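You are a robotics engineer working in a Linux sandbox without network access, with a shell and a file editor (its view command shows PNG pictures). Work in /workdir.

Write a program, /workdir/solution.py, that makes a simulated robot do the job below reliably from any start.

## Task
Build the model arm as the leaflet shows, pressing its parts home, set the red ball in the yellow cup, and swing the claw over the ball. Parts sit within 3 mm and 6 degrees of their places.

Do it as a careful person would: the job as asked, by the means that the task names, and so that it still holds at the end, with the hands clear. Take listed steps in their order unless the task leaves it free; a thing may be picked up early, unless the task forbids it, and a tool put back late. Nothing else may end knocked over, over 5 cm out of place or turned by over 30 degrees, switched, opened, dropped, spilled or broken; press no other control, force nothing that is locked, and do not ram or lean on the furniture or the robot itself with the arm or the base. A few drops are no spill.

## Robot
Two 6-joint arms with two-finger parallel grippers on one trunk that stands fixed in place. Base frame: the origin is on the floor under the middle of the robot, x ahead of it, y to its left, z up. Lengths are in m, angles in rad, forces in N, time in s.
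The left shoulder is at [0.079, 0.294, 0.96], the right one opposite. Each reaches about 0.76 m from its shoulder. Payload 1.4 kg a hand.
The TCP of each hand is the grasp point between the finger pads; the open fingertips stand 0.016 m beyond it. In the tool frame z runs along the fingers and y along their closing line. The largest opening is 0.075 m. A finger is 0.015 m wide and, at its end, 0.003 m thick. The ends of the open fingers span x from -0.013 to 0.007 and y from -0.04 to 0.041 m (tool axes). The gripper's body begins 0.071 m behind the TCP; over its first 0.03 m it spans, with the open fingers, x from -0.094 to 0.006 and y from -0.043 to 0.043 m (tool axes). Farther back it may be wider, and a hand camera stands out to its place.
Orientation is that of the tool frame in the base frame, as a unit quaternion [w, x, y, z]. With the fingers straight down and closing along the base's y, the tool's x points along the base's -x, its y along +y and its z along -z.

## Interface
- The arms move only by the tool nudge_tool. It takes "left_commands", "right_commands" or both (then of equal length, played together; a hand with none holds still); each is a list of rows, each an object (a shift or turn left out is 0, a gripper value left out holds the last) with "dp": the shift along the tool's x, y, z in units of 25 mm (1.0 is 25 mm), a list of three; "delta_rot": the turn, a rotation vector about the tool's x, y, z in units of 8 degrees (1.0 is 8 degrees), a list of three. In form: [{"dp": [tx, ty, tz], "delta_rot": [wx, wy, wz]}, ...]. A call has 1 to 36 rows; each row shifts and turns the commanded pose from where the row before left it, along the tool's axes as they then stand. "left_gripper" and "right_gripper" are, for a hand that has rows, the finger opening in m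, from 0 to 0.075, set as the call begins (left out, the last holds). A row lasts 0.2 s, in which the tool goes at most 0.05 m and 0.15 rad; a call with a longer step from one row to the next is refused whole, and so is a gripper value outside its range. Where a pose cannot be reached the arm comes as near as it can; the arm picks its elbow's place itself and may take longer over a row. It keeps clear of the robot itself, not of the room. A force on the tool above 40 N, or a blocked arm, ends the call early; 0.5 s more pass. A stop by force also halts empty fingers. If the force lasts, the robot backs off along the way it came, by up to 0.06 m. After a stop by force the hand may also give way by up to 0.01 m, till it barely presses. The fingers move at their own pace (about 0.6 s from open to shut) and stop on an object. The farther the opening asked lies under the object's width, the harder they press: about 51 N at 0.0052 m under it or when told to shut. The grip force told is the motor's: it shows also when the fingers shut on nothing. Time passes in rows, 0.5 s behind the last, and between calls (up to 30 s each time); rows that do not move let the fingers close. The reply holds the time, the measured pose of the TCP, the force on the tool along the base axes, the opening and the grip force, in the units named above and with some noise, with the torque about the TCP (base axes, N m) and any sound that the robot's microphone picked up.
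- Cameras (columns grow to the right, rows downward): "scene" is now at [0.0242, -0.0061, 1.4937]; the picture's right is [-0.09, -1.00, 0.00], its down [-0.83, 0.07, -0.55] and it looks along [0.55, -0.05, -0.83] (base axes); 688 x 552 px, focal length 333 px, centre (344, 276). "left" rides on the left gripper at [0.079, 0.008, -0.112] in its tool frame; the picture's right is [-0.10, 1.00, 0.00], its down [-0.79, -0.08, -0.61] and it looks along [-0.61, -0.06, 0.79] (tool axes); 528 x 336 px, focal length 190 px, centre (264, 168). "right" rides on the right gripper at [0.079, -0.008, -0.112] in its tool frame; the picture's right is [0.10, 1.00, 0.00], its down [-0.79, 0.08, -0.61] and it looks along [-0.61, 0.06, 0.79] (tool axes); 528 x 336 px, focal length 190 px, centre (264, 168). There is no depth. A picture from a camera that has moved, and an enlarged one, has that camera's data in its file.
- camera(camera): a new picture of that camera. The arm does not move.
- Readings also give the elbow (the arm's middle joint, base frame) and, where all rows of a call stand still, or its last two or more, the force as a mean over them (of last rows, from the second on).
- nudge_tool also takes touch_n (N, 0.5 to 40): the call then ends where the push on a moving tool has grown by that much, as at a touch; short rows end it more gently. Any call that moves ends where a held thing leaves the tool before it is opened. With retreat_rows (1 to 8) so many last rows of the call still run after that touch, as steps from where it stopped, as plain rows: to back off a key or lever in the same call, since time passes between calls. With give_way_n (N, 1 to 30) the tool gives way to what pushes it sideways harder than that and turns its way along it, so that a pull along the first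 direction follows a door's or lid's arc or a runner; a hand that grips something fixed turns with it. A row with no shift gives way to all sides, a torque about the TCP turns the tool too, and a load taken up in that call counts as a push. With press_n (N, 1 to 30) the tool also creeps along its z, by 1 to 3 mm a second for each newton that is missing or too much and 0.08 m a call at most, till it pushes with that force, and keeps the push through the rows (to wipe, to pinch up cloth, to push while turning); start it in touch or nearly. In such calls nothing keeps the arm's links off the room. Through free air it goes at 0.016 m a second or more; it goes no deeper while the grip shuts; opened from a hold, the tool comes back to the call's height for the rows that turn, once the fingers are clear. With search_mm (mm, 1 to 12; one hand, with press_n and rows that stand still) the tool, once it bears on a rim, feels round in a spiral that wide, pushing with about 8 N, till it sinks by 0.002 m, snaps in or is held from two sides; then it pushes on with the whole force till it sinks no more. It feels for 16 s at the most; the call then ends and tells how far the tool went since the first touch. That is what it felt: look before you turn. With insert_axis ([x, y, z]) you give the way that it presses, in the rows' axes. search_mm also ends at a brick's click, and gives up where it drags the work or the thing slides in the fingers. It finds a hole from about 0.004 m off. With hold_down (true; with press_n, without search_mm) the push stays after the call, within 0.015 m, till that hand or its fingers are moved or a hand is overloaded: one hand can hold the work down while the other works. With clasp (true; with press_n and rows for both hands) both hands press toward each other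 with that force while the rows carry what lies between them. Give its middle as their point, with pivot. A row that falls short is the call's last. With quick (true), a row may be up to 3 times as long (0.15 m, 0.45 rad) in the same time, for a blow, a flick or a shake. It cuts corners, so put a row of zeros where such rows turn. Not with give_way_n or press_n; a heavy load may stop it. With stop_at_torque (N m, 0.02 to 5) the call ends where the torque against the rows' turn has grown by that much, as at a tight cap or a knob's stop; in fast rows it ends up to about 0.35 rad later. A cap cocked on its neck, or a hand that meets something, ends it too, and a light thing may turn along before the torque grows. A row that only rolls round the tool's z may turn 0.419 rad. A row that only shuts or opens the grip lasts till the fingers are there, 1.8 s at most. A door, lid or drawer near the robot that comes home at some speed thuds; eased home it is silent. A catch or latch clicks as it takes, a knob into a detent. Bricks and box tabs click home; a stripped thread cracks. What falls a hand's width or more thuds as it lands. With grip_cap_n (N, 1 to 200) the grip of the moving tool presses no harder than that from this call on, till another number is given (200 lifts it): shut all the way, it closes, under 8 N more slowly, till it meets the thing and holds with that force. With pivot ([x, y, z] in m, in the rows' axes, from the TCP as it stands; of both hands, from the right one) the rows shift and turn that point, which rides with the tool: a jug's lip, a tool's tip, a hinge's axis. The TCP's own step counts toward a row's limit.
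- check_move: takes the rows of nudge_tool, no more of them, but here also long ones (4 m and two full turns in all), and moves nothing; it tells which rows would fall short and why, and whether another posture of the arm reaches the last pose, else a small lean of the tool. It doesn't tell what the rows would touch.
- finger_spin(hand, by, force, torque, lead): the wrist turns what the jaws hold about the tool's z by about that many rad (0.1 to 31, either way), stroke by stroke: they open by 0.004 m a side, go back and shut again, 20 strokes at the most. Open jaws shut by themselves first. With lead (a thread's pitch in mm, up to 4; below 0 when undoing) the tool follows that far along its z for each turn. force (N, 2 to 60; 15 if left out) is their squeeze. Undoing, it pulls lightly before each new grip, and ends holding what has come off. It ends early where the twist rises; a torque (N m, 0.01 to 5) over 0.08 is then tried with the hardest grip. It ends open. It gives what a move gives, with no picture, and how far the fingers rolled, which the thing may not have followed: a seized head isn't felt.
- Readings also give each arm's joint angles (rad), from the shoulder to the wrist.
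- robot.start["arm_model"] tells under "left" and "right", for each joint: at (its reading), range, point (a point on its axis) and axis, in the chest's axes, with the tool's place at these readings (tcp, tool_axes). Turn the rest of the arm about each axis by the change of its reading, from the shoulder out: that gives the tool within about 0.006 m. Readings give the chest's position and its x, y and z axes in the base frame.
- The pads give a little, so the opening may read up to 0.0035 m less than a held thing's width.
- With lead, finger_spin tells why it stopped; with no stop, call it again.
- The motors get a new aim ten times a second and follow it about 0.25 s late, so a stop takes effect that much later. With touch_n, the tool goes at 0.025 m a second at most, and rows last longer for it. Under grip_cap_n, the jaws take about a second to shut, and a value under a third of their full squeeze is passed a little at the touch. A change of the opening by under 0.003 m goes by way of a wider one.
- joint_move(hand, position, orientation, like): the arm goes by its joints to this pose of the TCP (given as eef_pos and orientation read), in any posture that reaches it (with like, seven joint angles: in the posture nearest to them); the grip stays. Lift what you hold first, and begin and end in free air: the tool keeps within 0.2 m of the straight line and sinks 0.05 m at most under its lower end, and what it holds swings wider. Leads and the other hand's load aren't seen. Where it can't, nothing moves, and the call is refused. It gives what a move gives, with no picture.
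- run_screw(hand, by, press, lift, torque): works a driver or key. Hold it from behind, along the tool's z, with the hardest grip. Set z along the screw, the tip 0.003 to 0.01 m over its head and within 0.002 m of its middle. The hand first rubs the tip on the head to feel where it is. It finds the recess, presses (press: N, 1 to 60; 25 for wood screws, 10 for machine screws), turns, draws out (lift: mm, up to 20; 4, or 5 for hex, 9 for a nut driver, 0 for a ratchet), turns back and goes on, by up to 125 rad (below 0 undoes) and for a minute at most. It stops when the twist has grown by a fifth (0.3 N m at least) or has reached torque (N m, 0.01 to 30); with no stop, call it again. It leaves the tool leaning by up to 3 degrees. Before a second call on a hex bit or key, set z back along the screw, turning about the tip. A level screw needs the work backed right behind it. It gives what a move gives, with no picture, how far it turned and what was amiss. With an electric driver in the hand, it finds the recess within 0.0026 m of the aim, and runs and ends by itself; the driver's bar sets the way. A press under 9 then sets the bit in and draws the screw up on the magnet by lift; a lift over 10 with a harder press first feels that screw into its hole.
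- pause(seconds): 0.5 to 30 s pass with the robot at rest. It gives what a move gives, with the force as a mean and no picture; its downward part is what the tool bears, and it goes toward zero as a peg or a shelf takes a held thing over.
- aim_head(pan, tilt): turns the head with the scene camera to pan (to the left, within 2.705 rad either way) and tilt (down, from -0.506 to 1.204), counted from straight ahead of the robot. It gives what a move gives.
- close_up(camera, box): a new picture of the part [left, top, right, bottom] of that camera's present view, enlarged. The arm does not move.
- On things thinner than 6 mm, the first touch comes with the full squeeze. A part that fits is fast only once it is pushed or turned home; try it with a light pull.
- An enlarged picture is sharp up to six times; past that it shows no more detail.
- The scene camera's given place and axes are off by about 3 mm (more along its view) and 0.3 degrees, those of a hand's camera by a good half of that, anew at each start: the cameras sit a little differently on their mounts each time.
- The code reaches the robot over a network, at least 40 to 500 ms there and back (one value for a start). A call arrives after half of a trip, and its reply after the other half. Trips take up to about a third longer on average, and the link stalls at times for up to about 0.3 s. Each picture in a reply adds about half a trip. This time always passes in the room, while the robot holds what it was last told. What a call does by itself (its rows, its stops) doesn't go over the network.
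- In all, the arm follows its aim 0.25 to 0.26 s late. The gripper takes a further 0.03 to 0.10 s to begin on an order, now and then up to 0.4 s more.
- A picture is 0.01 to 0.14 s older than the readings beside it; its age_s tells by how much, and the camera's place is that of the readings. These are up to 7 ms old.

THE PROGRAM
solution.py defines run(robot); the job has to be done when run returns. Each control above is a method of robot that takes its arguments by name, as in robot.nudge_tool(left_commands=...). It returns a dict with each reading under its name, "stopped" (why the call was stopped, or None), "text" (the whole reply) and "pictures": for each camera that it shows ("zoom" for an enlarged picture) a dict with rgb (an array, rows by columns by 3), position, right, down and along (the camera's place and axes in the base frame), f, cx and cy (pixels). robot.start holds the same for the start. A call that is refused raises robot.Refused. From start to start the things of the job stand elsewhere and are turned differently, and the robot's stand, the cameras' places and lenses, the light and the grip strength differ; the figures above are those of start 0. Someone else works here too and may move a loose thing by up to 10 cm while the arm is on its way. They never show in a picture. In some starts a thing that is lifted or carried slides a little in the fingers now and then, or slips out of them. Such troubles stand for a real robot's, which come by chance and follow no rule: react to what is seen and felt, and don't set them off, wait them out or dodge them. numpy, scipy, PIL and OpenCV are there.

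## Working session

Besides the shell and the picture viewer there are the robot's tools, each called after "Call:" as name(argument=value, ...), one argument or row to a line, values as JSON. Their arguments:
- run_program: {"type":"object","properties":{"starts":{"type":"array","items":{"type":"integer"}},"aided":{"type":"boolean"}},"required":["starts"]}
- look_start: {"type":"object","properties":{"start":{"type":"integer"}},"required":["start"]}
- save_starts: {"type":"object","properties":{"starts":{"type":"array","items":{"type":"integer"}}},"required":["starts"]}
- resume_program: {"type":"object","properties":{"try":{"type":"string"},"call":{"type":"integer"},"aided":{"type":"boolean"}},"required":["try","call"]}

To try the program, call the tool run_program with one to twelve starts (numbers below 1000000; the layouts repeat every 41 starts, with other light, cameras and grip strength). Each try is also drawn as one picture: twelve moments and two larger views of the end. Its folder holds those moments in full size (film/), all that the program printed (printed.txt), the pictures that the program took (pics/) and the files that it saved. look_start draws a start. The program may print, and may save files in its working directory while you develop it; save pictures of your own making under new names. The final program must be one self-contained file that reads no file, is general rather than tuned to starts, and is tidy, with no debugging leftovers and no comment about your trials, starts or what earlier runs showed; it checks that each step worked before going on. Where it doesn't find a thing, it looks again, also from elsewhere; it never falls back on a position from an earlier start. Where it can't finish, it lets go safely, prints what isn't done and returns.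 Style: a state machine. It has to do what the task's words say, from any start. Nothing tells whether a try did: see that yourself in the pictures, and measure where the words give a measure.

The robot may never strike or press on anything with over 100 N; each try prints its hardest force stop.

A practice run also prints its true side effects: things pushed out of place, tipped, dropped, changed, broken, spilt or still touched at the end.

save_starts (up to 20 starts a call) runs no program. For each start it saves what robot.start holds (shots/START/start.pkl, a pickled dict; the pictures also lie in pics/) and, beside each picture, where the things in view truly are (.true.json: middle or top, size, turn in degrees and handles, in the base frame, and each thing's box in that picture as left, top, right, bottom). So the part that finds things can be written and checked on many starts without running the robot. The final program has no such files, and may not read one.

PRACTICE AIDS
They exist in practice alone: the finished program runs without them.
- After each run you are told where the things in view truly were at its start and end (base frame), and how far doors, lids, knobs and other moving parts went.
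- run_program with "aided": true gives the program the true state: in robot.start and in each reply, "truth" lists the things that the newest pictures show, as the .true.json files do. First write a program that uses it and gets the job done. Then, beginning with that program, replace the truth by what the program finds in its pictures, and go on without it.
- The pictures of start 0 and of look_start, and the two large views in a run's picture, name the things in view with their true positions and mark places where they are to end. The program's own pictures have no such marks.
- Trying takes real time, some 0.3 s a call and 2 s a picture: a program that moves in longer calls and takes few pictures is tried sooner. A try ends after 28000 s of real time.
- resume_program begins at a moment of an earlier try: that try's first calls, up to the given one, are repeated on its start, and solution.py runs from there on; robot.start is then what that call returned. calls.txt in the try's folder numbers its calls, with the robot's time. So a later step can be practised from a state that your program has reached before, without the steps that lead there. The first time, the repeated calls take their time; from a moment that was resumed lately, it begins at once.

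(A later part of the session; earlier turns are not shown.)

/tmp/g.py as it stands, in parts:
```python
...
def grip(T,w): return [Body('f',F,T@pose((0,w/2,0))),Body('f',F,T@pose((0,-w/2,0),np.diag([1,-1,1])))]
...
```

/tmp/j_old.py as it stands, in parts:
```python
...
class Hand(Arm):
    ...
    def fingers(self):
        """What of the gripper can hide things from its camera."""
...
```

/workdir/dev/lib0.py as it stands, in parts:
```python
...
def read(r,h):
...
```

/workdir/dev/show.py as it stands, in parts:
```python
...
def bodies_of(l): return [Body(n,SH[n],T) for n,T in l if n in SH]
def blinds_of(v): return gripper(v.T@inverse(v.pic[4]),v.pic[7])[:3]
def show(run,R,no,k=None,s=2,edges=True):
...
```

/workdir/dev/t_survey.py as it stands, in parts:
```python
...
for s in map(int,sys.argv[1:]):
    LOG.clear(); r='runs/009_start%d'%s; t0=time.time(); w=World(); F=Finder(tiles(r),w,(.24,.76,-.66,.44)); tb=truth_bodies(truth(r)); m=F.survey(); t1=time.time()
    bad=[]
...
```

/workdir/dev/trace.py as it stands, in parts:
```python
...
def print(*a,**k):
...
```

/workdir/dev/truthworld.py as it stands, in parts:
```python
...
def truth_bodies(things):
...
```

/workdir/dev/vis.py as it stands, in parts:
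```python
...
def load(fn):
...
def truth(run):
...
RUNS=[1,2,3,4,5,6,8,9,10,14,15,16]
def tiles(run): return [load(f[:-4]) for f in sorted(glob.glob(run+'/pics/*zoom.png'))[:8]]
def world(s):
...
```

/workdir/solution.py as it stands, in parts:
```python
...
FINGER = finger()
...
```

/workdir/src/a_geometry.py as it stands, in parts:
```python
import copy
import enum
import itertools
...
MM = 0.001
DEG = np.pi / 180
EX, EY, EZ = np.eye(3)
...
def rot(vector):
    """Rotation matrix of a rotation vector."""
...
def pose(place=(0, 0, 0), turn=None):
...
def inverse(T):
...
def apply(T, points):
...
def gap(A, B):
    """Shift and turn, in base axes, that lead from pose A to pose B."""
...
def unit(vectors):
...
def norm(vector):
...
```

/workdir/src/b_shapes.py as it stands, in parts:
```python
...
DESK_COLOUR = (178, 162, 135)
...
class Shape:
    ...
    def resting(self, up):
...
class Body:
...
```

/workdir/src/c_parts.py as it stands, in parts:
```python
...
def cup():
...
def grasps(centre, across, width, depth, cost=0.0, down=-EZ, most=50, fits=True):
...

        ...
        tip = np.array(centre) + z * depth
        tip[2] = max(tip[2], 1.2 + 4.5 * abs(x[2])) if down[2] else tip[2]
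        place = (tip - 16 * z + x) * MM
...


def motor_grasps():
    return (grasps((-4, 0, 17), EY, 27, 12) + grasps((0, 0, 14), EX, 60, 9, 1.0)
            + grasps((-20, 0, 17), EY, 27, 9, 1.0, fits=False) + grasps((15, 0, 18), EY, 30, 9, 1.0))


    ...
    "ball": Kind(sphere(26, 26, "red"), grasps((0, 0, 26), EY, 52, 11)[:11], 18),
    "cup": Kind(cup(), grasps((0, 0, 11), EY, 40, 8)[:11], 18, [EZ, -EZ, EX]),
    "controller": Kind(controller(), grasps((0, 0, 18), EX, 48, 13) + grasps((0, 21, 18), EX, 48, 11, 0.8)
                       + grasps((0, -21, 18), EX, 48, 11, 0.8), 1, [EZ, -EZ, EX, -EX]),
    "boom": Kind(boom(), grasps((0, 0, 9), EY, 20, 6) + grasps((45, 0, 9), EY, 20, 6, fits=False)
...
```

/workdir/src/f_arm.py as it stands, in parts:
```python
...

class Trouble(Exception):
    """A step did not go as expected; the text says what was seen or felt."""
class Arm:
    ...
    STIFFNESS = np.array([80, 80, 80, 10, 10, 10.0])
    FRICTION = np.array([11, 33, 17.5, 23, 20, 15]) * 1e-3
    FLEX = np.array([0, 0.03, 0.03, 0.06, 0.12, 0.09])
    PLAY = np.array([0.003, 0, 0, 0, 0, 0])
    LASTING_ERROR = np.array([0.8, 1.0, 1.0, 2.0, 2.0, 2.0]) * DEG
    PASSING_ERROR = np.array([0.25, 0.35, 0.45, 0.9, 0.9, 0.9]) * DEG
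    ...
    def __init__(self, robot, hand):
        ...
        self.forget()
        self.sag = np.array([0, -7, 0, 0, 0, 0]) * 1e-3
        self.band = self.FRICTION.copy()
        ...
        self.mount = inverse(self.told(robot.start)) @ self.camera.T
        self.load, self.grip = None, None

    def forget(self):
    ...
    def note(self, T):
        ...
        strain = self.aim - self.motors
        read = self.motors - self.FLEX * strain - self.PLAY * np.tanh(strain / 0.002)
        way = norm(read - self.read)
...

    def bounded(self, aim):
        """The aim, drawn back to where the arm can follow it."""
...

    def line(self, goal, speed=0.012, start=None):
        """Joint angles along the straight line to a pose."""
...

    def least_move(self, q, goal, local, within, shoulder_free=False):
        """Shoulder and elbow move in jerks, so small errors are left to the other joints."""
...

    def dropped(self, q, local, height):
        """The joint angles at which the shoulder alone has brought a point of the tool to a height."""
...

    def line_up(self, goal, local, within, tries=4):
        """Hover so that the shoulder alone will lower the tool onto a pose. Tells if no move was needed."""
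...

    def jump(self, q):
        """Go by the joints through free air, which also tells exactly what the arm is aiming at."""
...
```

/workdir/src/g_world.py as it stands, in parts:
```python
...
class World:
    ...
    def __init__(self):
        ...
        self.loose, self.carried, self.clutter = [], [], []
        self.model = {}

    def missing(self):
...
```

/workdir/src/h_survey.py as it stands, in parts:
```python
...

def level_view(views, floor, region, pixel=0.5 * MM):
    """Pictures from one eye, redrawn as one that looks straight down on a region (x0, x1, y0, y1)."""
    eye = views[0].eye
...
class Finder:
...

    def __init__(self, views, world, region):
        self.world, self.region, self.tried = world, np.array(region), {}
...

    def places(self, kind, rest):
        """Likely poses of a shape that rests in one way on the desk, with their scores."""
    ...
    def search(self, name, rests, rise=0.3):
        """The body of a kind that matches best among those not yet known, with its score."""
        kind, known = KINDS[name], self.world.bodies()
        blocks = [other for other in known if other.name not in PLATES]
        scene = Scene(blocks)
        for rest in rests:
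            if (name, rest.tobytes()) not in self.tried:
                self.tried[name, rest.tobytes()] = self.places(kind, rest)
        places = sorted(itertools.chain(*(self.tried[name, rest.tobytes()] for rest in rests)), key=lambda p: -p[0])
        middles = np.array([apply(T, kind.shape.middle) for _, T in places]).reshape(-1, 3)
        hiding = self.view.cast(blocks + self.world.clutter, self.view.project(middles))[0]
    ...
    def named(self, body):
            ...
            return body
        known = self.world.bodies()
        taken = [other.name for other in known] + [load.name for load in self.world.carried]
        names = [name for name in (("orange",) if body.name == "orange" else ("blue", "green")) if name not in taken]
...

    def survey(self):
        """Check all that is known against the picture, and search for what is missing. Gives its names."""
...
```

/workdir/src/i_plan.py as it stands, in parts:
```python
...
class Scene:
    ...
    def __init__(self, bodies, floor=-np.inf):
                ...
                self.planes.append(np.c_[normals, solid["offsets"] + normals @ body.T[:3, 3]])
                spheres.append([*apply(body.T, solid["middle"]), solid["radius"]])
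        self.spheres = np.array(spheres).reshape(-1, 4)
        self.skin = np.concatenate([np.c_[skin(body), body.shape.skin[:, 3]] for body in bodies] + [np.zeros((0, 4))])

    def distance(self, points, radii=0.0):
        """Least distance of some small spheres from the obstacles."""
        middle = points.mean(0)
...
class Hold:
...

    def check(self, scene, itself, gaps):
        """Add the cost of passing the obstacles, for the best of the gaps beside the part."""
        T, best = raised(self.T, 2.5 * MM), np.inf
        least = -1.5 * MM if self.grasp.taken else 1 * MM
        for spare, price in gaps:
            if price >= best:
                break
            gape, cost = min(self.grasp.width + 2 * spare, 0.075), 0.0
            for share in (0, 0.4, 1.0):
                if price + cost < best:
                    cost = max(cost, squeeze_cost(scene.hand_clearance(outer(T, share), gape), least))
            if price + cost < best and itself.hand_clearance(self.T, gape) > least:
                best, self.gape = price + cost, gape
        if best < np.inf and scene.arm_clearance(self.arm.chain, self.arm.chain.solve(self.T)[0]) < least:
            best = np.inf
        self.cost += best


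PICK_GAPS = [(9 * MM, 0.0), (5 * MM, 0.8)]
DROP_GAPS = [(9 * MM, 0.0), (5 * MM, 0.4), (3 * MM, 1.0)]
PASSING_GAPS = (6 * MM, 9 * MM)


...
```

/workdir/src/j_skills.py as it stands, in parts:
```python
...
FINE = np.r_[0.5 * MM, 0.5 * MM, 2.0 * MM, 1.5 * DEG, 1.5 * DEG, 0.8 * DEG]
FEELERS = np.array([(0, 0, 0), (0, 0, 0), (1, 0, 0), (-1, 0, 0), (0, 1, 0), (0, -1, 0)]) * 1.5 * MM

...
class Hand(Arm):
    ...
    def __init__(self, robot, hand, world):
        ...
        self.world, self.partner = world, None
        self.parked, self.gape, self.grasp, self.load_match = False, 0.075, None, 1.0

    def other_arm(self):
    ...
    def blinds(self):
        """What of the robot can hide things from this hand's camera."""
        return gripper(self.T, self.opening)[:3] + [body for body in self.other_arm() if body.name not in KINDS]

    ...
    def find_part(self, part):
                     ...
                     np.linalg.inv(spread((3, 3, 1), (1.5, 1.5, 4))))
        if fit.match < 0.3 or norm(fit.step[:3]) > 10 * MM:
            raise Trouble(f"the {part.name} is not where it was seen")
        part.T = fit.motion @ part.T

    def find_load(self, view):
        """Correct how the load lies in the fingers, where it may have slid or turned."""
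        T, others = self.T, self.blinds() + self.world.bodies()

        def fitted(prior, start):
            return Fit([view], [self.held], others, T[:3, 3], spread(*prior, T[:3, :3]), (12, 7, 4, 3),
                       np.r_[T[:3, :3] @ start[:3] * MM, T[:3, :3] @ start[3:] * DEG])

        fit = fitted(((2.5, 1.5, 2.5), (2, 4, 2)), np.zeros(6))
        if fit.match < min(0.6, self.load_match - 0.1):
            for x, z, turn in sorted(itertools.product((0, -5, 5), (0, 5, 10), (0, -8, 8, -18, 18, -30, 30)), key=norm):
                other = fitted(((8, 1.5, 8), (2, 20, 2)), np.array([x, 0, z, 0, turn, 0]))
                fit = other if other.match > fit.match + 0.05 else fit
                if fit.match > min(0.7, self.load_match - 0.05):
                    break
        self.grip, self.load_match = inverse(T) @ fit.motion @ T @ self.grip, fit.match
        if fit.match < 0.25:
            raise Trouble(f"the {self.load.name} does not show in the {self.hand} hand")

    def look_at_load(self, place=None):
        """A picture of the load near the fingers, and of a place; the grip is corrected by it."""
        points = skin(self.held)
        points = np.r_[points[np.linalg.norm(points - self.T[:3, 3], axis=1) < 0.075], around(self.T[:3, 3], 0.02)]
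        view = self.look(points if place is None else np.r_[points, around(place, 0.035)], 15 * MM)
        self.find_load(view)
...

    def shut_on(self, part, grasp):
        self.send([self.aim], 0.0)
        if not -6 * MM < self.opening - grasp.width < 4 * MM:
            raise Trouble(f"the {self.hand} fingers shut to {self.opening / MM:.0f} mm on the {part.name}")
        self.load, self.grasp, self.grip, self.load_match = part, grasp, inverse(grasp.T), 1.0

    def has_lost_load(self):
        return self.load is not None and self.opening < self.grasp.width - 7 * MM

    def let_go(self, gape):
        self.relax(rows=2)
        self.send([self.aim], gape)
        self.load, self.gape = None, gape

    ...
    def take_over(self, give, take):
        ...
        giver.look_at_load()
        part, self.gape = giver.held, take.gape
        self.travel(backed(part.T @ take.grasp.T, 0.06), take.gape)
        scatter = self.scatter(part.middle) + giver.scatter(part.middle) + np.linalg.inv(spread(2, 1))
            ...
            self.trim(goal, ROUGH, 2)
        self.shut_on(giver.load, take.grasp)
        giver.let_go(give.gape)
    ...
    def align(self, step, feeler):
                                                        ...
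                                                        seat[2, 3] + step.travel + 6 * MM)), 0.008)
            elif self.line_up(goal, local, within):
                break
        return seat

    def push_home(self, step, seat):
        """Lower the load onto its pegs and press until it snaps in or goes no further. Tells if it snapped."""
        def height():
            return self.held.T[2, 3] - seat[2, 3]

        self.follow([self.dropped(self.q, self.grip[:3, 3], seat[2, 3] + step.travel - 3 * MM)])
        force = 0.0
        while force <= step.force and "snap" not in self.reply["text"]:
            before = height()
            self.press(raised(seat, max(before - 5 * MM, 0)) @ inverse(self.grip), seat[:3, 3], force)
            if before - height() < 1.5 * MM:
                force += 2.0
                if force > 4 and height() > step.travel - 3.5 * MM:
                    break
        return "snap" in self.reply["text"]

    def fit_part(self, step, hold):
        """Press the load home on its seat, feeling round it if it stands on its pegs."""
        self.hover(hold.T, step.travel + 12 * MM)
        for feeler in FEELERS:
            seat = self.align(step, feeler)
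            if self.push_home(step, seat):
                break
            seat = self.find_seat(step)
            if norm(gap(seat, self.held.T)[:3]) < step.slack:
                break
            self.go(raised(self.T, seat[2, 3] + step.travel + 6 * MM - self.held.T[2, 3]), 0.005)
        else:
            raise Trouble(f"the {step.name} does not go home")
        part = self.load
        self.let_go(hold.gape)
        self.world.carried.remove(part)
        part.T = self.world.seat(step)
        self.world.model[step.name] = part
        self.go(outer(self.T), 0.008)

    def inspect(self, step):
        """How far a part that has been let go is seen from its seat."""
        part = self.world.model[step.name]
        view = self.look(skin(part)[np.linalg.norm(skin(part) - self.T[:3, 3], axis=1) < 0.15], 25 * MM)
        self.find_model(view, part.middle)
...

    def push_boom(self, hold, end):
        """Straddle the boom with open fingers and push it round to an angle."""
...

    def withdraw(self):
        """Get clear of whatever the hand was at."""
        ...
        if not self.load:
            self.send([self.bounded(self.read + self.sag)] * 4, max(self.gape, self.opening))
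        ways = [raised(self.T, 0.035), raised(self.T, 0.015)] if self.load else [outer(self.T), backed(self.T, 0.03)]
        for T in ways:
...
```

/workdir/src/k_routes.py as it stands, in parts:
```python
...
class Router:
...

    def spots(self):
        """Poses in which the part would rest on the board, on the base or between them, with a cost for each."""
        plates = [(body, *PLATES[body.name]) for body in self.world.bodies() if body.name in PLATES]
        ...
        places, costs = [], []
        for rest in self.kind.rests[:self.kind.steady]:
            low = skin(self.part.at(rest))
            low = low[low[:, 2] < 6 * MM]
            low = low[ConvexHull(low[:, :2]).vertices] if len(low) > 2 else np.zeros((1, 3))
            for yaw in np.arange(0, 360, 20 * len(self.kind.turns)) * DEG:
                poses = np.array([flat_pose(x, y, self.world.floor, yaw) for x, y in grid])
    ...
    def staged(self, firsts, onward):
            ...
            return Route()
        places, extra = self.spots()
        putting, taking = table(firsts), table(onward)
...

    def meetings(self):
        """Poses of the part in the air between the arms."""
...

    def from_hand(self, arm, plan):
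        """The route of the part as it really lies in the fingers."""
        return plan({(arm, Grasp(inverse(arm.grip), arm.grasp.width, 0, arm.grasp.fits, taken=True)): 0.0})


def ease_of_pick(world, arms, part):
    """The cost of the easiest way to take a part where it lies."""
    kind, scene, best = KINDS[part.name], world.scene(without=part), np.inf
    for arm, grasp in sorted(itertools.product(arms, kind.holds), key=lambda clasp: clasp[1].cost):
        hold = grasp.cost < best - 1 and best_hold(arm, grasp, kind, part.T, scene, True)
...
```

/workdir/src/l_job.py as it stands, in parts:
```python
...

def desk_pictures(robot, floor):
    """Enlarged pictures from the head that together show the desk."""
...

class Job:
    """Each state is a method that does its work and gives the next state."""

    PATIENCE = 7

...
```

```bash
cd /workdir && cat > dev/ed.py <<'P'
def sub(path, old, new):
    s=open(path).read(); assert s.count(old)==1,(path,old[:80],s.count(old))
    open(path,'w').write(s.replace(old,new))
def between_(path, start, end, new):
    s=open(path).read(); assert s.count(start)==1,(start,s.count(start)); i=s.index(start); j=s.index(end,i+1) if end else len(s)
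    open(path,'w').write(s[:i]+new+s[j:])
P
python3 - <<'P'
exec(open('dev/ed.py').read())
f='src/f_arm.py'
between_(f,'    FRICTION = np','    LASTING_ERROR = ','''    FRICTION = np.array([12.5, 27, 18, 22, 21, 18]) * 1e-3
    MOST_SAG = np.array([3, 50, 50, 50, 30, 20]) * 1e-3
    FLEX = np.array([0, 0.03, 0.035, 0.07, 0.11, 0.08])
    PLAY = np.array([0.0043, 0, 0, 0, 0, 0])
    JERKINESS = np.array([1.2, 1.5, 1.2, 0.8, 0.8, 0.4])
''')
sub(f,'np.array([0, -7, 0, 0, 0, 0]) * 1e-3','np.array([0, -3, -3, 1, 0, -1]) * 1e-3')
sub(f,'np.tanh(strain / 0.002)','np.tanh(strain / 0.01)')
sub(f,'        self.load, self.grip = None, None\n','        self.load, self.grip = None, None\n')
between_(f,'    def bounded(self, aim):','    def line(self','''    def play(self, aims, opening=None):
        """Aim the joints, as far as they can follow; it is trouble if the arm is stopped."""
        aims = np.clip(aims, self.chain.limits[:, 0] + 0.01, self.chain.limits[:, 1] - 0.01)
        aims[:, 2] = np.maximum(aims[:, 2], 0.42)
        stopped = self.send(aims, opening)
        if stopped:
            raise Trouble(f"the {self.hand} arm was stopped: {stopped}")

    def leads(self, path):
        """For true joint angles, the aims that lead each joint by its friction, and the last way of each."""
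        last, side, aims = self.read, np.zeros(6), []
        for goal in np.array(path) - self.offset:
            side = np.where(np.abs(goal - last) < 1e-9, 0, np.clip(side + (goal - last) / 0.0005, -1, 1))
            aims.append(goal + self.sag + self.band * side)
            last = goal
        return aims, side

    def follow(self, path, opening=None):
        """Go through true joint angles, come to rest without strain, and learn from how far each joint missed."""
        aims, side = self.leads(path)
        begin, goal = self.read, path[-1] - self.offset
        self.play(aims + aims[-1:] * min(len(aims), 2) + [goal + self.sag], opening)
        miss = np.clip(goal - self.read, -0.02, 0.02)
        stuck = np.abs(self.read - begin) < 0.001
        change = (np.abs(side) == 1) * np.where(stuck, side * np.clip(np.abs(miss), 0.002, 0.005), 0.5 * miss)
        self.sag = np.clip(self.sag + 0.6 * change, -self.MOST_SAG, self.MOST_SAG)
        self.band = np.clip(self.band + 0.4 * change * side, 0.5 * self.FRICTION, 1.8 * self.FRICTION)

''')
between_(f,'    def least_move(','    def dropped(','''    def least_move(self, q, goal, local, within, prices=JERKINESS):
        """The small move toward a pose that is worth making, given that each joint moves in jerks."""
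        miss = self.miss(q, goal, local) / within
        slope = self.chain.jacobian(q, apply(goal, local)) / within[:, None]
        best = (np.inf, None)
        for used in itertools.product((0, 1), repeat=6):
            move = np.linalg.solve((slope * used).T @ (slope * used) + 100 * np.eye(6), (slope * used).T @ miss)
            cost = ((miss - slope @ move) ** 2).sum() + prices @ used
            best = (cost, move) if cost < best[0] else best
        return best[1]

    def trim(self, goal, within, tries=3):
        """Bring the tool to a pose by small moves."""
        for _ in range(tries):
            move = self.least_move(self.q, goal, np.zeros(3), within)
            if not move.any():
                return
            self.follow([self.q + move])

''')
between_(f,'    def line_up(','    def jump(','''    def line_up(self, goal, local, within, tries=6):
        """Hover so that the shoulder alone will lower the tool onto a pose. Tells how far the tool had to go."""
        height, begin = apply(goal, local)[2], apply(self.T, local)
        for _ in range(tries):
            landed = self.dropped(self.q, local, height)
            hover = landed + self.least_move(landed, goal, local, within, self.JERKINESS * (1 - SHOULDER))
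            hover[1] = self.q[1]
            if not 2 * MM < apply(self.chain.forward(hover), local)[2] - height < 9 * MM:
                hover = self.dropped(hover, local, height + 5.5 * MM)
            if np.allclose(hover, self.q):
                break
            self.follow([hover])
        return norm(apply(self.T, local) - begin)

    def bracing(self, point, force):
        """What the aims need on top, for a downward force on a point."""
        return self.chain.jacobian(self.q, point)[:3].T @ (-force * EZ) / self.STIFFNESS

    def lean(self, q, point, force):
        """Bear down toward q with the shoulder, while the other joints stay stuck where they are."""
        self.play([q - self.offset + self.sag + self.band * SHOULDER + self.bracing(point, force)] * 2)

    def press(self, goal, point, force):
        """Bear down toward a pose with all joints."""
        self.play([self.leads([self.chain.solve(goal)[0]])[0][0] + self.bracing(point, force)] * 2)

    def relax(self, opening=None, rows=1):
        """Aim at where the arm is, so that it bears on nothing."""
        self.play([self.read + self.sag] * rows, opening)

''')
sub(f,'''class Trouble(Exception):''','''SHOULDER = np.eye(6)[1]


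class Trouble(Exception):''')

p='src/i_plan.py'
sub(p,'''                spheres.append([*apply(body.T, solid["middle"]), solid["radius"]])
        self.spheres = np.array(spheres).reshape(-1, 4)
''','''                top = apply(body.T, solid["corners"])[:, 2].max() + solid["fillet"]
                spheres.append([*apply(body.T, solid["middle"]), solid["radius"], top])
        self.spheres = np.array(spheres).reshape(-1, 5)
''')
sub(p,'''    def distance(self, points, radii=0.0):
        """Least''','''    def above(self, level):
        """Only the obstacles that stand out over a level."""
        scene, tall = copy.copy(self), self.spheres[:, 4] > level
        scene.floor, scene.planes = -np.inf, list(itertools.compress(self.planes, tall))
        scene.spheres, scene.skin = self.spheres[tall], self.skin[self.skin[:, 2] + self.skin[:, 3] > level]
        return scene

    def distance(self, points, radii=0.0):
        """Least''')
between_(p,'    def check(self, scene, itself, gaps):','PICK_GAPS = ','''    def check(self, scene, itself, gaps):
        """Add the cost of passing the obstacles, for the best of the gaps beside the part."""
        T, best = raised(self.T, 2.5 * MM), np.inf
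        least = -1.5 * MM if self.grasp.taken else 1 * MM
        beside = scene.above((itself.skin[:, 2] - itself.skin[:, 3]).min() + 4 * MM)
        for spare, price in gaps:
            if price >= best:
                break
            gape = min(self.grasp.width + 2 * spare, 0.075)
            price += 0.5 * squeeze_cost(scene.hand_clearance(T, gape), least)
            cost = 0.0
            for share in (0, 0.4, 1.0):
                if price + cost < best:
                    cost = max(cost, squeeze_cost(beside.hand_clearance(outer(T, share), gape), least))
            if price + cost < best and itself.hand_clearance(self.T, gape) > least:
                best, self.gape = price + cost, gape
        if best < np.inf and scene.arm_clearance(self.arm.chain, self.arm.chain.solve(self.T)[0]) < least:
            best = np.inf
        self.cost += best


''')
P
python3 - <<'P'
exec(open('/workdir/dev/vis.py').read())
print(FINGER_HULL.skin.shape, FINGER.skin.shape, len(FINGER_HULL.solids[0]['normals']))
P
```

```text
(84, 4) (264, 4) 11
```

```bash
cd /workdir && python3 - <<'P'
exec(open('dev/ed.py').read())
f='src/f_arm.py'
sub(f,'''        miss = np.clip(goal - self.read, -0.02, 0.02)
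        stuck = np.abs(self.read - begin) < 0.001
        change = (np.abs(side) == 1) * np.where(stuck, side * np.clip(np.abs(miss), 0.002, 0.005), 0.5 * miss)
''','''        miss, asked = np.clip(goal - self.read, -0.02, 0.02), (goal - begin) * side
        stuck = (self.read - begin) * side < np.minimum(0.3 * asked, 0.001)
        change = (asked > 0.0012) * np.where(stuck, side * np.clip(asked, 0.002, 0.005), 0.5 * miss)
''')
c='src/c_parts.py'
sub(c,"if down[2] else tip[2]","if down[2] < 0 else tip[2]")
sub(c,'''def motor_grasps():
    return (grasps((-4, 0, 17), EY, 27, 12) + grasps((0, 0, 14), EX, 60, 9, 1.0)
            + grasps((-20, 0, 17), EY, 27, 9, 1.0, fits=False) + grasps((15, 0, 18), EY, 30, 9, 1.0))
''','''def from_below(centre, across, width, depth):
    """Grasps for a part that has fallen on its back."""
    return grasps(centre, across, width, depth, 1.5, EZ, 40, False)


def motor_grasps():
    return (grasps((-4, 0, 17), EY, 27, 12) + grasps((0, 0, 14), EX, 60, 9, 1.0)
            + grasps((-20, 0, 17), EY, 27, 9, 1.0, fits=False) + grasps((15, 0, 18), EY, 30, 9, 1.0)
            + from_below((-8, 0, 8), EY, 28, 7))
''')
sub(c,'''    "cup": Kind(cup(), grasps((0, 0, 11), EY, 40, 8)[:11], 18, [EZ, -EZ, EX]),''',
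'''    "cup": Kind(cup(), grasps((0, 0, 11), EY, 40, 8)[:11] + from_below((0, 0, 9), EY, 40, 6)[:9], 18, [EZ, -EZ, EX]),''')
sub(c,'''+ grasps((0, -21, 18), EX, 48, 11, 0.8), 1, [EZ, -EZ, EX, -EX]),''','''+ grasps((0, -21, 18), EX, 48, 11, 0.8) + from_below((0, 12, 10), EX, 48, 8),
                       1, [EZ, -EZ, EX, -EX]),''')

j='src/j_skills.py'
between_(j,'ROUGH = ','FEELERS = ','''ROUGH = np.r_[1.3 * MM, 1.3 * MM, 1.3 * MM, 2.5 * DEG, 2.5 * DEG, 2.5 * DEG]
FINE = np.r_[0.55 * MM, 0.55 * MM, 0.1 * MM, 1.8 * DEG, 1.8 * DEG, 1.0 * DEG]
FIRM_GRIP, SLID_GRIP = ((1.3, 2, 1.3), (1, 1.5, 1)), ((8, 2, 8), (2, 20, 2))
SWING_SLACK = 0.5 * DEG
''')
sub(j,'''        self.parked, self.gape, self.grasp, self.load_match = False, 0.075, None, 1.0
''','''        self.parked, self.gape = False, 0.075
        self.grasp, self.first_grip, self.load_match = None, None, 1.0
''')
sub(j,"gripper(self.T, self.opening)[:3]","gripper(self.T, self.opening, FINGER)[:3]")
sub(j,'''        if fit.match < 0.3 or norm(fit.step[:3]) > 10 * MM:
            raise''','''        if fit.match < 0.3 or norm(fit.step[:3]) > 10 * MM:
            self.world.loose.remove(part)
            raise''')
between_(j,'    def find_load(self, view):','    def look_at_load(','''    def find_load(self, view):
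        """Correct how the load lies in the fingers, where it may have slid or turned."""
        T, others = self.T, self.blinds() + self.world.bodies()
        taken = self.load.at(T @ self.first_grip)

        def fitted(prior, start):
            return Fit([view], [taken], others, T[:3, 3], spread(*prior, T[:3, :3]), (12, 7, 4, 3),
                       np.r_[T[:3, :3] @ start[:3], T[:3, :3] @ start[3:]])

        fit = firm = fitted(FIRM_GRIP, gap(np.eye(4), self.grip @ inverse(self.first_grip)))
        if firm.match < min(0.6, self.load_match - 0.1):
            for x, z, turn in sorted(itertools.product((0, -5, 5), (0, 5, 10), (0, -8, 8, -18, 18, -30, 30)), key=norm):
                slid = fitted(SLID_GRIP, np.array([x * MM, 0, z * MM, 0, turn * DEG, 0]))
                fit = slid if slid.match > max(fit.match + 0.03, firm.match + 0.12) else fit
                if fit.match > min(0.7, self.load_match - 0.05):
                    break
        self.grip, self.load_match = inverse(T) @ fit.motion @ taken.T, fit.match
        self.first_grip = self.first_grip if fit is firm else self.grip
        if fit.match < 0.25:
            raise Trouble(f"the {self.load.name} does not show in the {self.hand} hand")

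''')
between_(j,'    def shut_on(self, part, grasp):','    def has_lost_load(','''    def shut_on(self, part, grasp):
        """The fingers centre and square the part; along the pads it stays as they found it."""
        off = gap(np.eye(4), inverse(part.T @ grasp.T) @ self.T) * (1, 0, 1, 0, 1, 0)
        self.play([self.aim], 0.0)
        if not -6 * MM < self.opening - grasp.width < 4 * MM:
            raise Trouble(f"the {self.hand} fingers shut to {self.opening / MM:.0f} mm on the {part.name}")
        self.load, self.grasp, self.load_match = part, grasp, 1.0
        self.grip = self.first_grip = inverse(grasp.T @ pose(off[:3], rot(off[3:])))

''')
sub(j,'''        self.send([self.aim], gape)
''','''        self.play([self.aim], gape)
''')
sub(j,'''        part, self.gape = giver.held, take.gape
''','''        part, self.gape = giver.load, take.gape
        part.T = giver.held.T
''')
sub(j,"self.shut_on(giver.load, take.grasp)","self.shut_on(part, take.grasp)")
sub(j,'''    def look_at_load(self, place=None):
        """A picture of the load near the fingers, and of a place; the grip is corrected by it."""
''','''    def look_at_load(self, place=None):
        """A picture of the load near the fingers, and of a place; the grip is corrected by it."""
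        if self.has_lost_load():
            raise Trouble(f"the {self.load.name} has left the {self.hand} hand")
''')
sub(j,'''            elif self.line_up(goal, local, within):
''','''            elif self.line_up(goal, local, within) < 1.5 * MM:
''')
between_(j,'    def push_home(self, step, seat):','    def push_boom(','''    def push_home(self, step, seat):
        """Let the load find its pegs, then press it down. Tells if it snapped in, or came down all the way."""
        def height():
            return self.held.T[2, 3] - seat[2, 3]

        def snapped():
            return "snap" in self.reply["text"]

        landing = self.dropped(self.q, self.grip[:3, 3], seat[2, 3] + step.travel - 2 * MM)
        for force in (0.0, 1.5, 3.0, 4.5):
            self.lean(landing, seat[:3, 3], min(force, step.force))
            if snapped() or height() < step.travel - 3.5 * MM:
                break
        else:
            return False
        force = 2.0
        while force <= step.force and not snapped():
            before = height()
            self.press(raised(seat, max(before - 5 * MM, 0)) @ inverse(self.grip), seat[:3, 3], force)
            force += 2.0 * (before - height() < 1.5 * MM)
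        return snapped() or (not step.snaps and height() < 1.5 * MM)

    def is_fast(self):
        """Try the load with a light pull."""
        before = self.T[2, 3]
        self.go(raised(self.T, 7 * MM), 0.004)
        return self.T[2, 3] - before < 2.5 * MM

    def fit_part(self, step, hold):
        """Press the load home on its seat, feeling round it if it stands on its pegs."""
        self.hover(hold.T, step.travel + 12 * MM)
        for feeler in FEELERS:
            if self.push_home(step, self.align(step, feeler)):
                break
            self.relax()
            seat = self.find_seat(step)
            if norm(gap(seat, self.held.T)[:3]) < 2.2 * MM and (not step.snaps or self.is_fast()):
                break
            self.go(raised(self.T, seat[2, 3] + step.travel + 6 * MM - self.held.T[2, 3]), 0.005)
        else:
            raise Trouble(f"the {step.name} does not go home")
        part = self.load
        self.let_go(hold.gape)
        self.world.carried.remove(part)
        part.T = self.world.seat(step)
        self.world.model[step.name] = part
        self.go(outer(self.T), 0.008)

    def inspect(self, step):
        """Look at a part that has been let go. One that stands proud of its seat counts as loose again."""
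        world, part = self.world, self.world.model[step.name]
        view = self.look(skin(part)[np.linalg.norm(skin(part) - self.T[:3, 3], axis=1) < 0.15], 25 * MM)
        self.find_model(view, part.middle)
        fits = [Fit([view], [part], self.blinds() + world.bodies(part), part.T[:3, 3], spread((2, 2, 4), 2),
                    (12, 7, 4, 3), np.r_[EZ * lift * MM, 0, 0, 0]) for lift in (0, 5, 10)]
        fit = max(fits, key=lambda fit: fit.match + 0.12 * (fit is fits[0]))
        if fit.match < 0.25:
            raise Trouble(f"the {step.name} does not show on its seat")
        if fit.step[2] > 3.5 * MM and not step.snaps:
            part.T = fit.motion @ part.T
            world.loose.append(world.model.pop(step.name))
            raise Trouble(f"the {step.name} stands {fit.step[2] / MM:.0f} mm above its seat")

''')
sub(j,'''            self.send([self.bounded(self.read + self.sag)] * 4, max(self.gape, self.opening))
''','''            self.relax(max(self.gape, self.opening), 4)
''')
sub(j,'''    def withdraw(self):''','''    def look_over(self, spot, roll):
        """Search the desk round a spot for what is missing, from close by and with the hand rolled by an angle."""
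        heading = rot(EZ * np.arctan2(*(spot - self.chain.points[0])[1::-1]))
        poses = [pose(spot + heading @ (-back, 0, 0.21), heading @ rot(EY * (np.pi - tilt * DEG)) @ rot(EZ * roll))
                 for back, tilt in ((0.0, 0), (0.03, 5), (0.06, 15), (0.1, 25))]
        scene = self.world.scene()
        poses = [T for T in poses if self.chain.solve(T)[1] > 0.06 and scene.hand_clearance(T, 0.075) > 0.025]
        if poses:
            self.partner.park()
            self.travel(poses[0], 0.075)
            self.find_self(self.look(around(spot, 0.15), 0.0), self.world.bodies(), spot)
            region = spot[[0, 0, 1, 1]] + (-0.17, 0.17, -0.17, 0.17)
            views = [self.picture(box) for box in tiles(self.camera, region, self.world.floor)]
            Finder(views, self.world, region, self.blinds()).find_missing()

    def withdraw(self):''')

h='src/h_survey.py'
sub(h,'''def level_view(''','''def tiles(view, region, floor):
    """Boxes of a view whose enlargements together show a region (x0, x1, y0, y1) of the desk."""
    corners = np.array(list(itertools.product(region[:2], region[2:], (floor, floor + 0.06))))
    low, high = np.clip([view.project(corners).min(0) - 8, view.project(corners).max(0) + 8], 0, view.size)
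    size = view.size / np.clip(norm(corners.mean(0) - view.eye) / view.f / (0.55 * MM), 1, 6)
    counts = np.maximum(np.ceil((high - low - 8) / (size - 2)).astype(int), 1)
    low = np.minimum(low, view.size - size)
    return [np.r_[corner, corner + size] for corner in itertools.product(*map(np.linspace, low, high - size, counts))]


def level_view(''')
sub(h,"Pictures from one eye, redrawn as one that looks straight down on a region (x0, x1, y0, y1).","Pictures from one eye, redrawn as one that looks straight down on a region.")
between_(h,'    def __init__(self, views, world, region):','    def places(','''    def __init__(self, views, world, region, blinds=()):
        self.world, self.region, self.blinds, self.tried = world, np.array(region), list(blinds), {}
        self.view = level_view(views, world.floor, self.region + (-0.05, 0.1, -0.08, 0.06))
        self.maps = EdgeMaps(self.view, self.SHRINK)
        some = np.mgrid[:self.view.size[0]:9, :self.view.size[1]:9].reshape(2, -1).T
        seen = self.view.rgb[some[:, 1], some[:, 0]]
        bare = seen.any(1) & (self.view.cast(world.bodies() + self.blinds, some)[1] == DESK_COLOUR).all(1)
        self.gain = log_colour(np.median(seen[bare], axis=0)) - log_colour(DESK_COLOUR)

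''')
sub(h,'''        kind, known = KINDS[name], self.world.bodies()
        blocks''','''        kind, known = KINDS[name], self.world.bodies() + self.blinds
        blocks''')
sub(h,'''        known = self.world.bodies()
        taken''','''        known = self.world.bodies() + self.blinds
        taken''')
between_(h,'    def survey(self):',None,'''    def sighting(self, body):
        """A known body as it shows now: as it was if it is hidden, and None if it is gone."""
        others = self.world.bodies(body)
        if colours(self.view, body, others)[2] < 0.6 or not self.view.inside(self.view.project(body.middle), 40):
            return body
        score, found = self.settle(body, others)
        return found if score > 0.38 else None

    def find_missing(self, ways=(True, False)):
        for usual in ways:
            for name in self.world.missing():
                found = self.find(name if name in self.world.missing() else "blue", usual)
                self.world.loose += [found] if found else []

    def find_strays(self):
        """The parts that only sit on the model and do not show there. Those found elsewhere are loose again."""
        world, unseen = self.world, []
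        for step in reversed(STEPS):
            if step.name in world.model and not step.snaps and not self.sighting(world.model[step.name]):
                found = self.find(step.kind, False)
                if found:
                    del world.model[step.name]
                    world.loose.append(found)
                else:
                    unseen.append(step.name)
        return unseen

    def survey(self):
        """Check all that is known against the picture, and search for what is missing."""
        world = self.world
        world.clutter = []
        self.find_model()
        for body in list(world.loose):
            found = self.sighting(body)
            if found:
                body.T = found.T
            elif body.name != "leaflet":
                world.loose.remove(body)
        for usual in (True, False):
            self.find_missing([usual])
            self.find_clutter()
        world.unseen = self.find_strays()
''')
sub('src/g_world.py','''        self.model = {}
''','''        self.model, self.unseen = {}, []
''')

k='src/k_routes.py'
sub(k,'''    def spots(self):
''','''    def spots(self, rests):
''')
sub(k,'''        for rest in self.kind.rests[:self.kind.steady]:
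            low = skin(self.part.at(rest))
            low = low[low[:, 2] < 6 * MM]
            low = low[ConvexHull(low[:, :2]).vertices] if len(low) > 2 else np.zeros((1, 3))
''','''        for rest in rests:
            low = skin(self.part.at(rest))
            low = low[low[:, 2] < low[:, 2].min() + 6 * MM]
            low = cv2.convexHull(low[:, :2].astype(np.float32))[:, 0] @ np.eye(2, 3)
''')
sub(k,"places, extra = self.spots()","places, extra = self.spots(self.kind.rests[:self.kind.steady])")
sub(k,'''    def meetings(self):''','''    def anywhere(self, firsts):
        """The route that only puts the part down, however it then comes to lie."""
        (arm, grasp), = firsts
        rests = [self.kind.shape.resting(grasp.T[:3, :3] @ rot(EY * tilt * DEG) @ -EZ) for tilt in (0, -25, 25)]
        rests = [raised(rest, max(2 * MM - apply(rest @ grasp.T, 18 * MM * EZ)[2], 0)) for rest in rests]
        places, costs = self.spots(rests)
        costs += reach_cost(arm.chain, places @ grasp.T) + 100 * (places @ np.r_[self.kind.shape.middle, 1])[:, 2]
        for T in places[np.argsort(costs)[:3000:10]]:
            hold = (self.scene.clearance(self.part.at(raised(T, 20 * MM))) > 19 * MM
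                    and best_hold(arm, grasp, self.kind, T, self.scene, False))
            if hold:
                return Route(hold.cost, State.STAGE, hold)
        return Route()

    def meetings(self):''')
between_(k,'    def from_hand(self, arm, plan):','def ease_of_pick','''    def from_hand(self, arm, plan):
        """The route of the part as it really lies in the fingers. A grasp that has failed twice is given up."""
        fits = arm.grasp.fits and self.misgivings.get((arm, arm.grasp), 0) < 2
        firsts = {(arm, Grasp(inverse(arm.grip), arm.grasp.width, 0, fits, taken=True)): 0.0}
        route = plan(firsts)
        return route if route.state else self.anywhere(firsts)


''')

l='src/l_job.py'
between_(l,'def desk_pictures','class Job','')
between_(l,'    PATIENCE = 7',None,'''    MOST_TROUBLES, MOST_MOVES = 8, 24

    def __init__(self, robot):
        self.robot, self.world = robot, World()
        self.hands = [Hand(robot, side, self.world) for side in ("left", "right")]
        for hand, partner in zip(self.hands, self.hands[::-1]):
            hand.partner = partner
        self.part, self.route, self.step = None, None, None
        self.misgivings, self.troubles, self.moves, self.searches, self.sought = {}, 0, 0, 0, []

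    def run(self):
        state = State.BEGIN
        while state is not State.DONE:
            try:
                state = getattr(self, state.name.lower())()
            except (Trouble, self.robot.Refused) as trouble:
                print(f"Trouble: {trouble}.")
                self.troubles += 1
                state = State.RECOVER if self.troubles <= self.MOST_TROUBLES else State.GIVE_UP

    def hand_for(self, hold):
        hold.arm.partner.park()
        return hold.arm

    def look_at_desk(self):
        for hand in self.hands:
            hand.park()
        view = View(self.robot.camera(camera="scene")["pictures"]["scene"])
        views = [View(self.robot.close_up(camera="scene", box=box.tolist())["pictures"]["zoom"])
                 for box in tiles(view, DESK, self.world.floor)]
        Finder(views, self.world, DESK).survey()

    def missing_parts(self):
        return [name for name in self.world.missing() if KINDS[name].holds]

    def begin(self):
        for hand in self.hands:
            hand.jump(PARKED)
            hand.parked = True
        self.robot.aim_head(pan=-0.04, tilt=0.98)
        return State.SURVEY

    def survey(self):
        self.look_at_desk()
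        return State.SEARCH if set(self.missing_parts()) - set(self.sought) else State.CHOOSE

    def search(self):
        """Look for missing parts with the hands: over the board, over the base and beyond their ends."""
        world, self.sought = self.world, self.missing_parts()
        plates = [body.middle for body in world.bodies() if body.name in PLATES]
        middle, along = np.mean(plates, axis=0), unit(plates[0] - plates[-1] + 1e-6 * EY)
        roll = (0.0, 1.2, -1.2)[self.searches % 3]
        self.searches += 1
        for way_along in (0.06, 0.28, -0.16, -0.38, 0.5):
            spot = np.r_[(middle + way_along * along)[:2], world.floor]
            free = [hand for hand in self.hands if not hand.load]
            if self.missing_parts():
                min(free, key=lambda hand: norm(hand.chain.points[0] - spot)).look_over(spot, roll)
        return State.CHOOSE

    def choose(self):
        world, self.moves = self.world, self.moves + 1
        if self.moves > self.MOST_MOVES:
            return State.GIVE_UP
        if not world.to_do():
            self.route = swing_route(world, self.hands, 0.0)
            return State.SWING if abs(world.swing()) > SWING_SLACK else State.VERIFY
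        self.step = world.to_do()[0]
        if not any(body.name == self.step.kind for body in world.loose + world.carried):
            self.sought = []
            raise Trouble(f"the {self.step.name} is not to be found")
        self.part, self.route = next_route(world, self.hands, self.misgivings)
        if not self.route.state:
            raise Trouble(f"there is no way to bring the {self.step.name} to its place")
        return self.route.state

    def pick(self):
        self.hand_for(*self.route.holds).pick(self.part, *self.route.holds)
        return State.CHOOSE

    def stage(self):
        self.hand_for(*self.route.holds).lay_down(*self.route.holds)
        return State.CHOOSE

    def hand_over(self):
        give, take = self.route.holds
        self.hand_for(give).partner.take_over(give, take)
        return State.CHOOSE

    def mount(self):
        self.hand_for(*self.route.holds).fit_part(self.step, *self.route.holds)
        return State.INSPECT

    def inspect(self):
        self.route.holds[0].arm.inspect(self.step)
        print(f"The {self.step.name} is in place.")
        self.misgivings, self.troubles, self.moves = {}, 0, 0
        return State.CHOOSE

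    def swing(self):
        if not self.route.state:
            raise Trouble("there is no way to swing the claw")
        self.hand_for(self.route.holds[0]).push_boom(self.route.holds[0], self.route.angle)
        return State.CHOOSE

    def verify(self):
        """With the hands clear, see from the head that all is in place and that the claw is over the ball."""
        self.look_at_desk()
        if self.world.to_do() or abs(self.world.swing()) > 2 * SWING_SLACK:
            return State.CHOOSE
        print(f"The model is built, and the claw stands {abs(self.world.swing()) / DEG:.1f} degrees off the cup.")
        for name in self.world.unseen:
            print(f"Not confirmed: the {name} does not show on its seat.")
        return State.DONE

    def recover(self):
        for hold in self.route.holds if self.route else ():
            clasp = (hold.arm, hold.arm.grasp if hold.grasp.taken else hold.grasp)
            self.misgivings[clasp] = self.misgivings.get(clasp, 0) + 1.0
        self.route = None
        for hand in self.hands:
            hand.withdraw()
        return State.SURVEY

    def give_up(self):
        """Put down what is held, draw the hands back and tell what is left."""
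        for hand in self.hands:
            with contextlib.suppress(Trouble, self.robot.Refused):
                hand.withdraw()
            with contextlib.suppress(Trouble, self.robot.Refused):
                if hand.load:
                    router = Router(self.world, self.hands, hand.load, self.step, {})
                    for hold in router.from_hand(hand, router.anywhere).holds:
                        hand.lay_down(hold)
            with contextlib.suppress(Trouble, self.robot.Refused):
                hand.park()
        print("Not done: " + ", ".join([step.name for step in self.world.to_do()] + ["swinging the claw"]) + ".")
        return State.DONE


def run(robot):
    Job(robot).run()
''')
sub('src/a_geometry.py','import copy\n','import contextlib\nimport copy\n')
P
sed -i 's/gripper(v.T@inverse(v.pic\[4\]),v.pic\[7\])/gripper(v.T@inverse(v.pic[4]),v.pic[7],FINGER)/' dev/show.py
sed -i 's/^def tiles(run)/def tiles_of(run)/' dev/vis.py; sed -i 's/Finder(tiles(r)/Finder(tiles_of(r)/; s/m=F.survey();/F.survey(); m=w.missing();/' dev/t_survey.py
./mk.sh && (python3 dev/t_survey.py 1 2 3 4 5 6 > /tmp/a.txt 2>&1 & python3 dev/t_survey.py 8 9 10 14 15 16 > /tmp/b.txt 2>&1; wait; cat /tmp/a.txt /tmp/b.txt)
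```

```text
1 19s missing [] BAD [] tt 55.0 3 [] again 1s
2 32s missing [] BAD ['blue'] tt 54.8 3 ['blue 0.52', 'blue+ 0.48'] again 1s
3 17s missing [] BAD [] tt 54.9 3 [] again 1s
4 16s missing [] BAD [] tt 55.1 4 [] again 1s
5 34s missing [] BAD ['weight'] tt 55.1 4 ['weig 0.55', 'jaw 0.50'] again 1s
6 30s missing ['jaw'] BAD ['jaw'] tt 55.0 4 ['jaw 0.30', 'jaw+ 0.41'] again 3s
8 17s missing [] BAD [] tt 55.1 3 [] again 1s
9 18s missing [] BAD [] tt 54.9 3 [] again 1s
10 38s missing [] BAD [] tt 54.9 2 ['jaw 0.36'] again 1s
14 14s missing [] BAD [] tt 55.0 4 [] again 1s
15 14s missing [] BAD [] tt 55.1 4 [] again 1s
16 15s missing [] BAD [] tt 55.0 3 [] again 1s
```

```bash
cd /workdir && cat > /tmp/t.py <<'P'
exec(open('dev/vis.py').read()); exec(open('dev/truthworld.py').read())
for s in (5,2):
    w=world(s); print(s,w.floor,[(b.name,(b.middle*1000).round()) for b in w.loose if b.name in('weight','blue')],[(b.name,(b.middle*1000).round()) for b in truth_bodies(truth('runs/009_start%d'%s)) if b.name in('weight','blue')])
a=cv2.imread('/tmp/s5.png'); b=cv2.imread('/tmp/s2.png'); print(a.shape)
cv2.imwrite('/tmp/m.png',cv2.resize(np.vstack([a[200:1250,100:2200],b[200:1250,100:2200]]),None,fx=.6,fy=.6,interpolation=cv2.INTER_AREA))
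P
python3 /tmp/t.py
```

```text
5 0.7361782902620997 [('blue', array([510., 240., 756.])), ('weight', array([460.,  78., 746.])), ('weight', array([572.,  63., 751.]))] [('weight', array([562., 356., 745.])), ('weight', array([455.,  80., 750.])), ('blue', array([506., 242., 760.]))]
2 0.7259374912711322 [('weight', array([424., -48., 731.])), ('weight', array([599., -19., 736.])), ('blue', array([466., -90., 754.]))] [('weight', array([594., -24., 750.])), ('weight', array([419., -52., 745.])), ('blue', array([724., 210., 760.]))]
(1339, 2480, 3)
```

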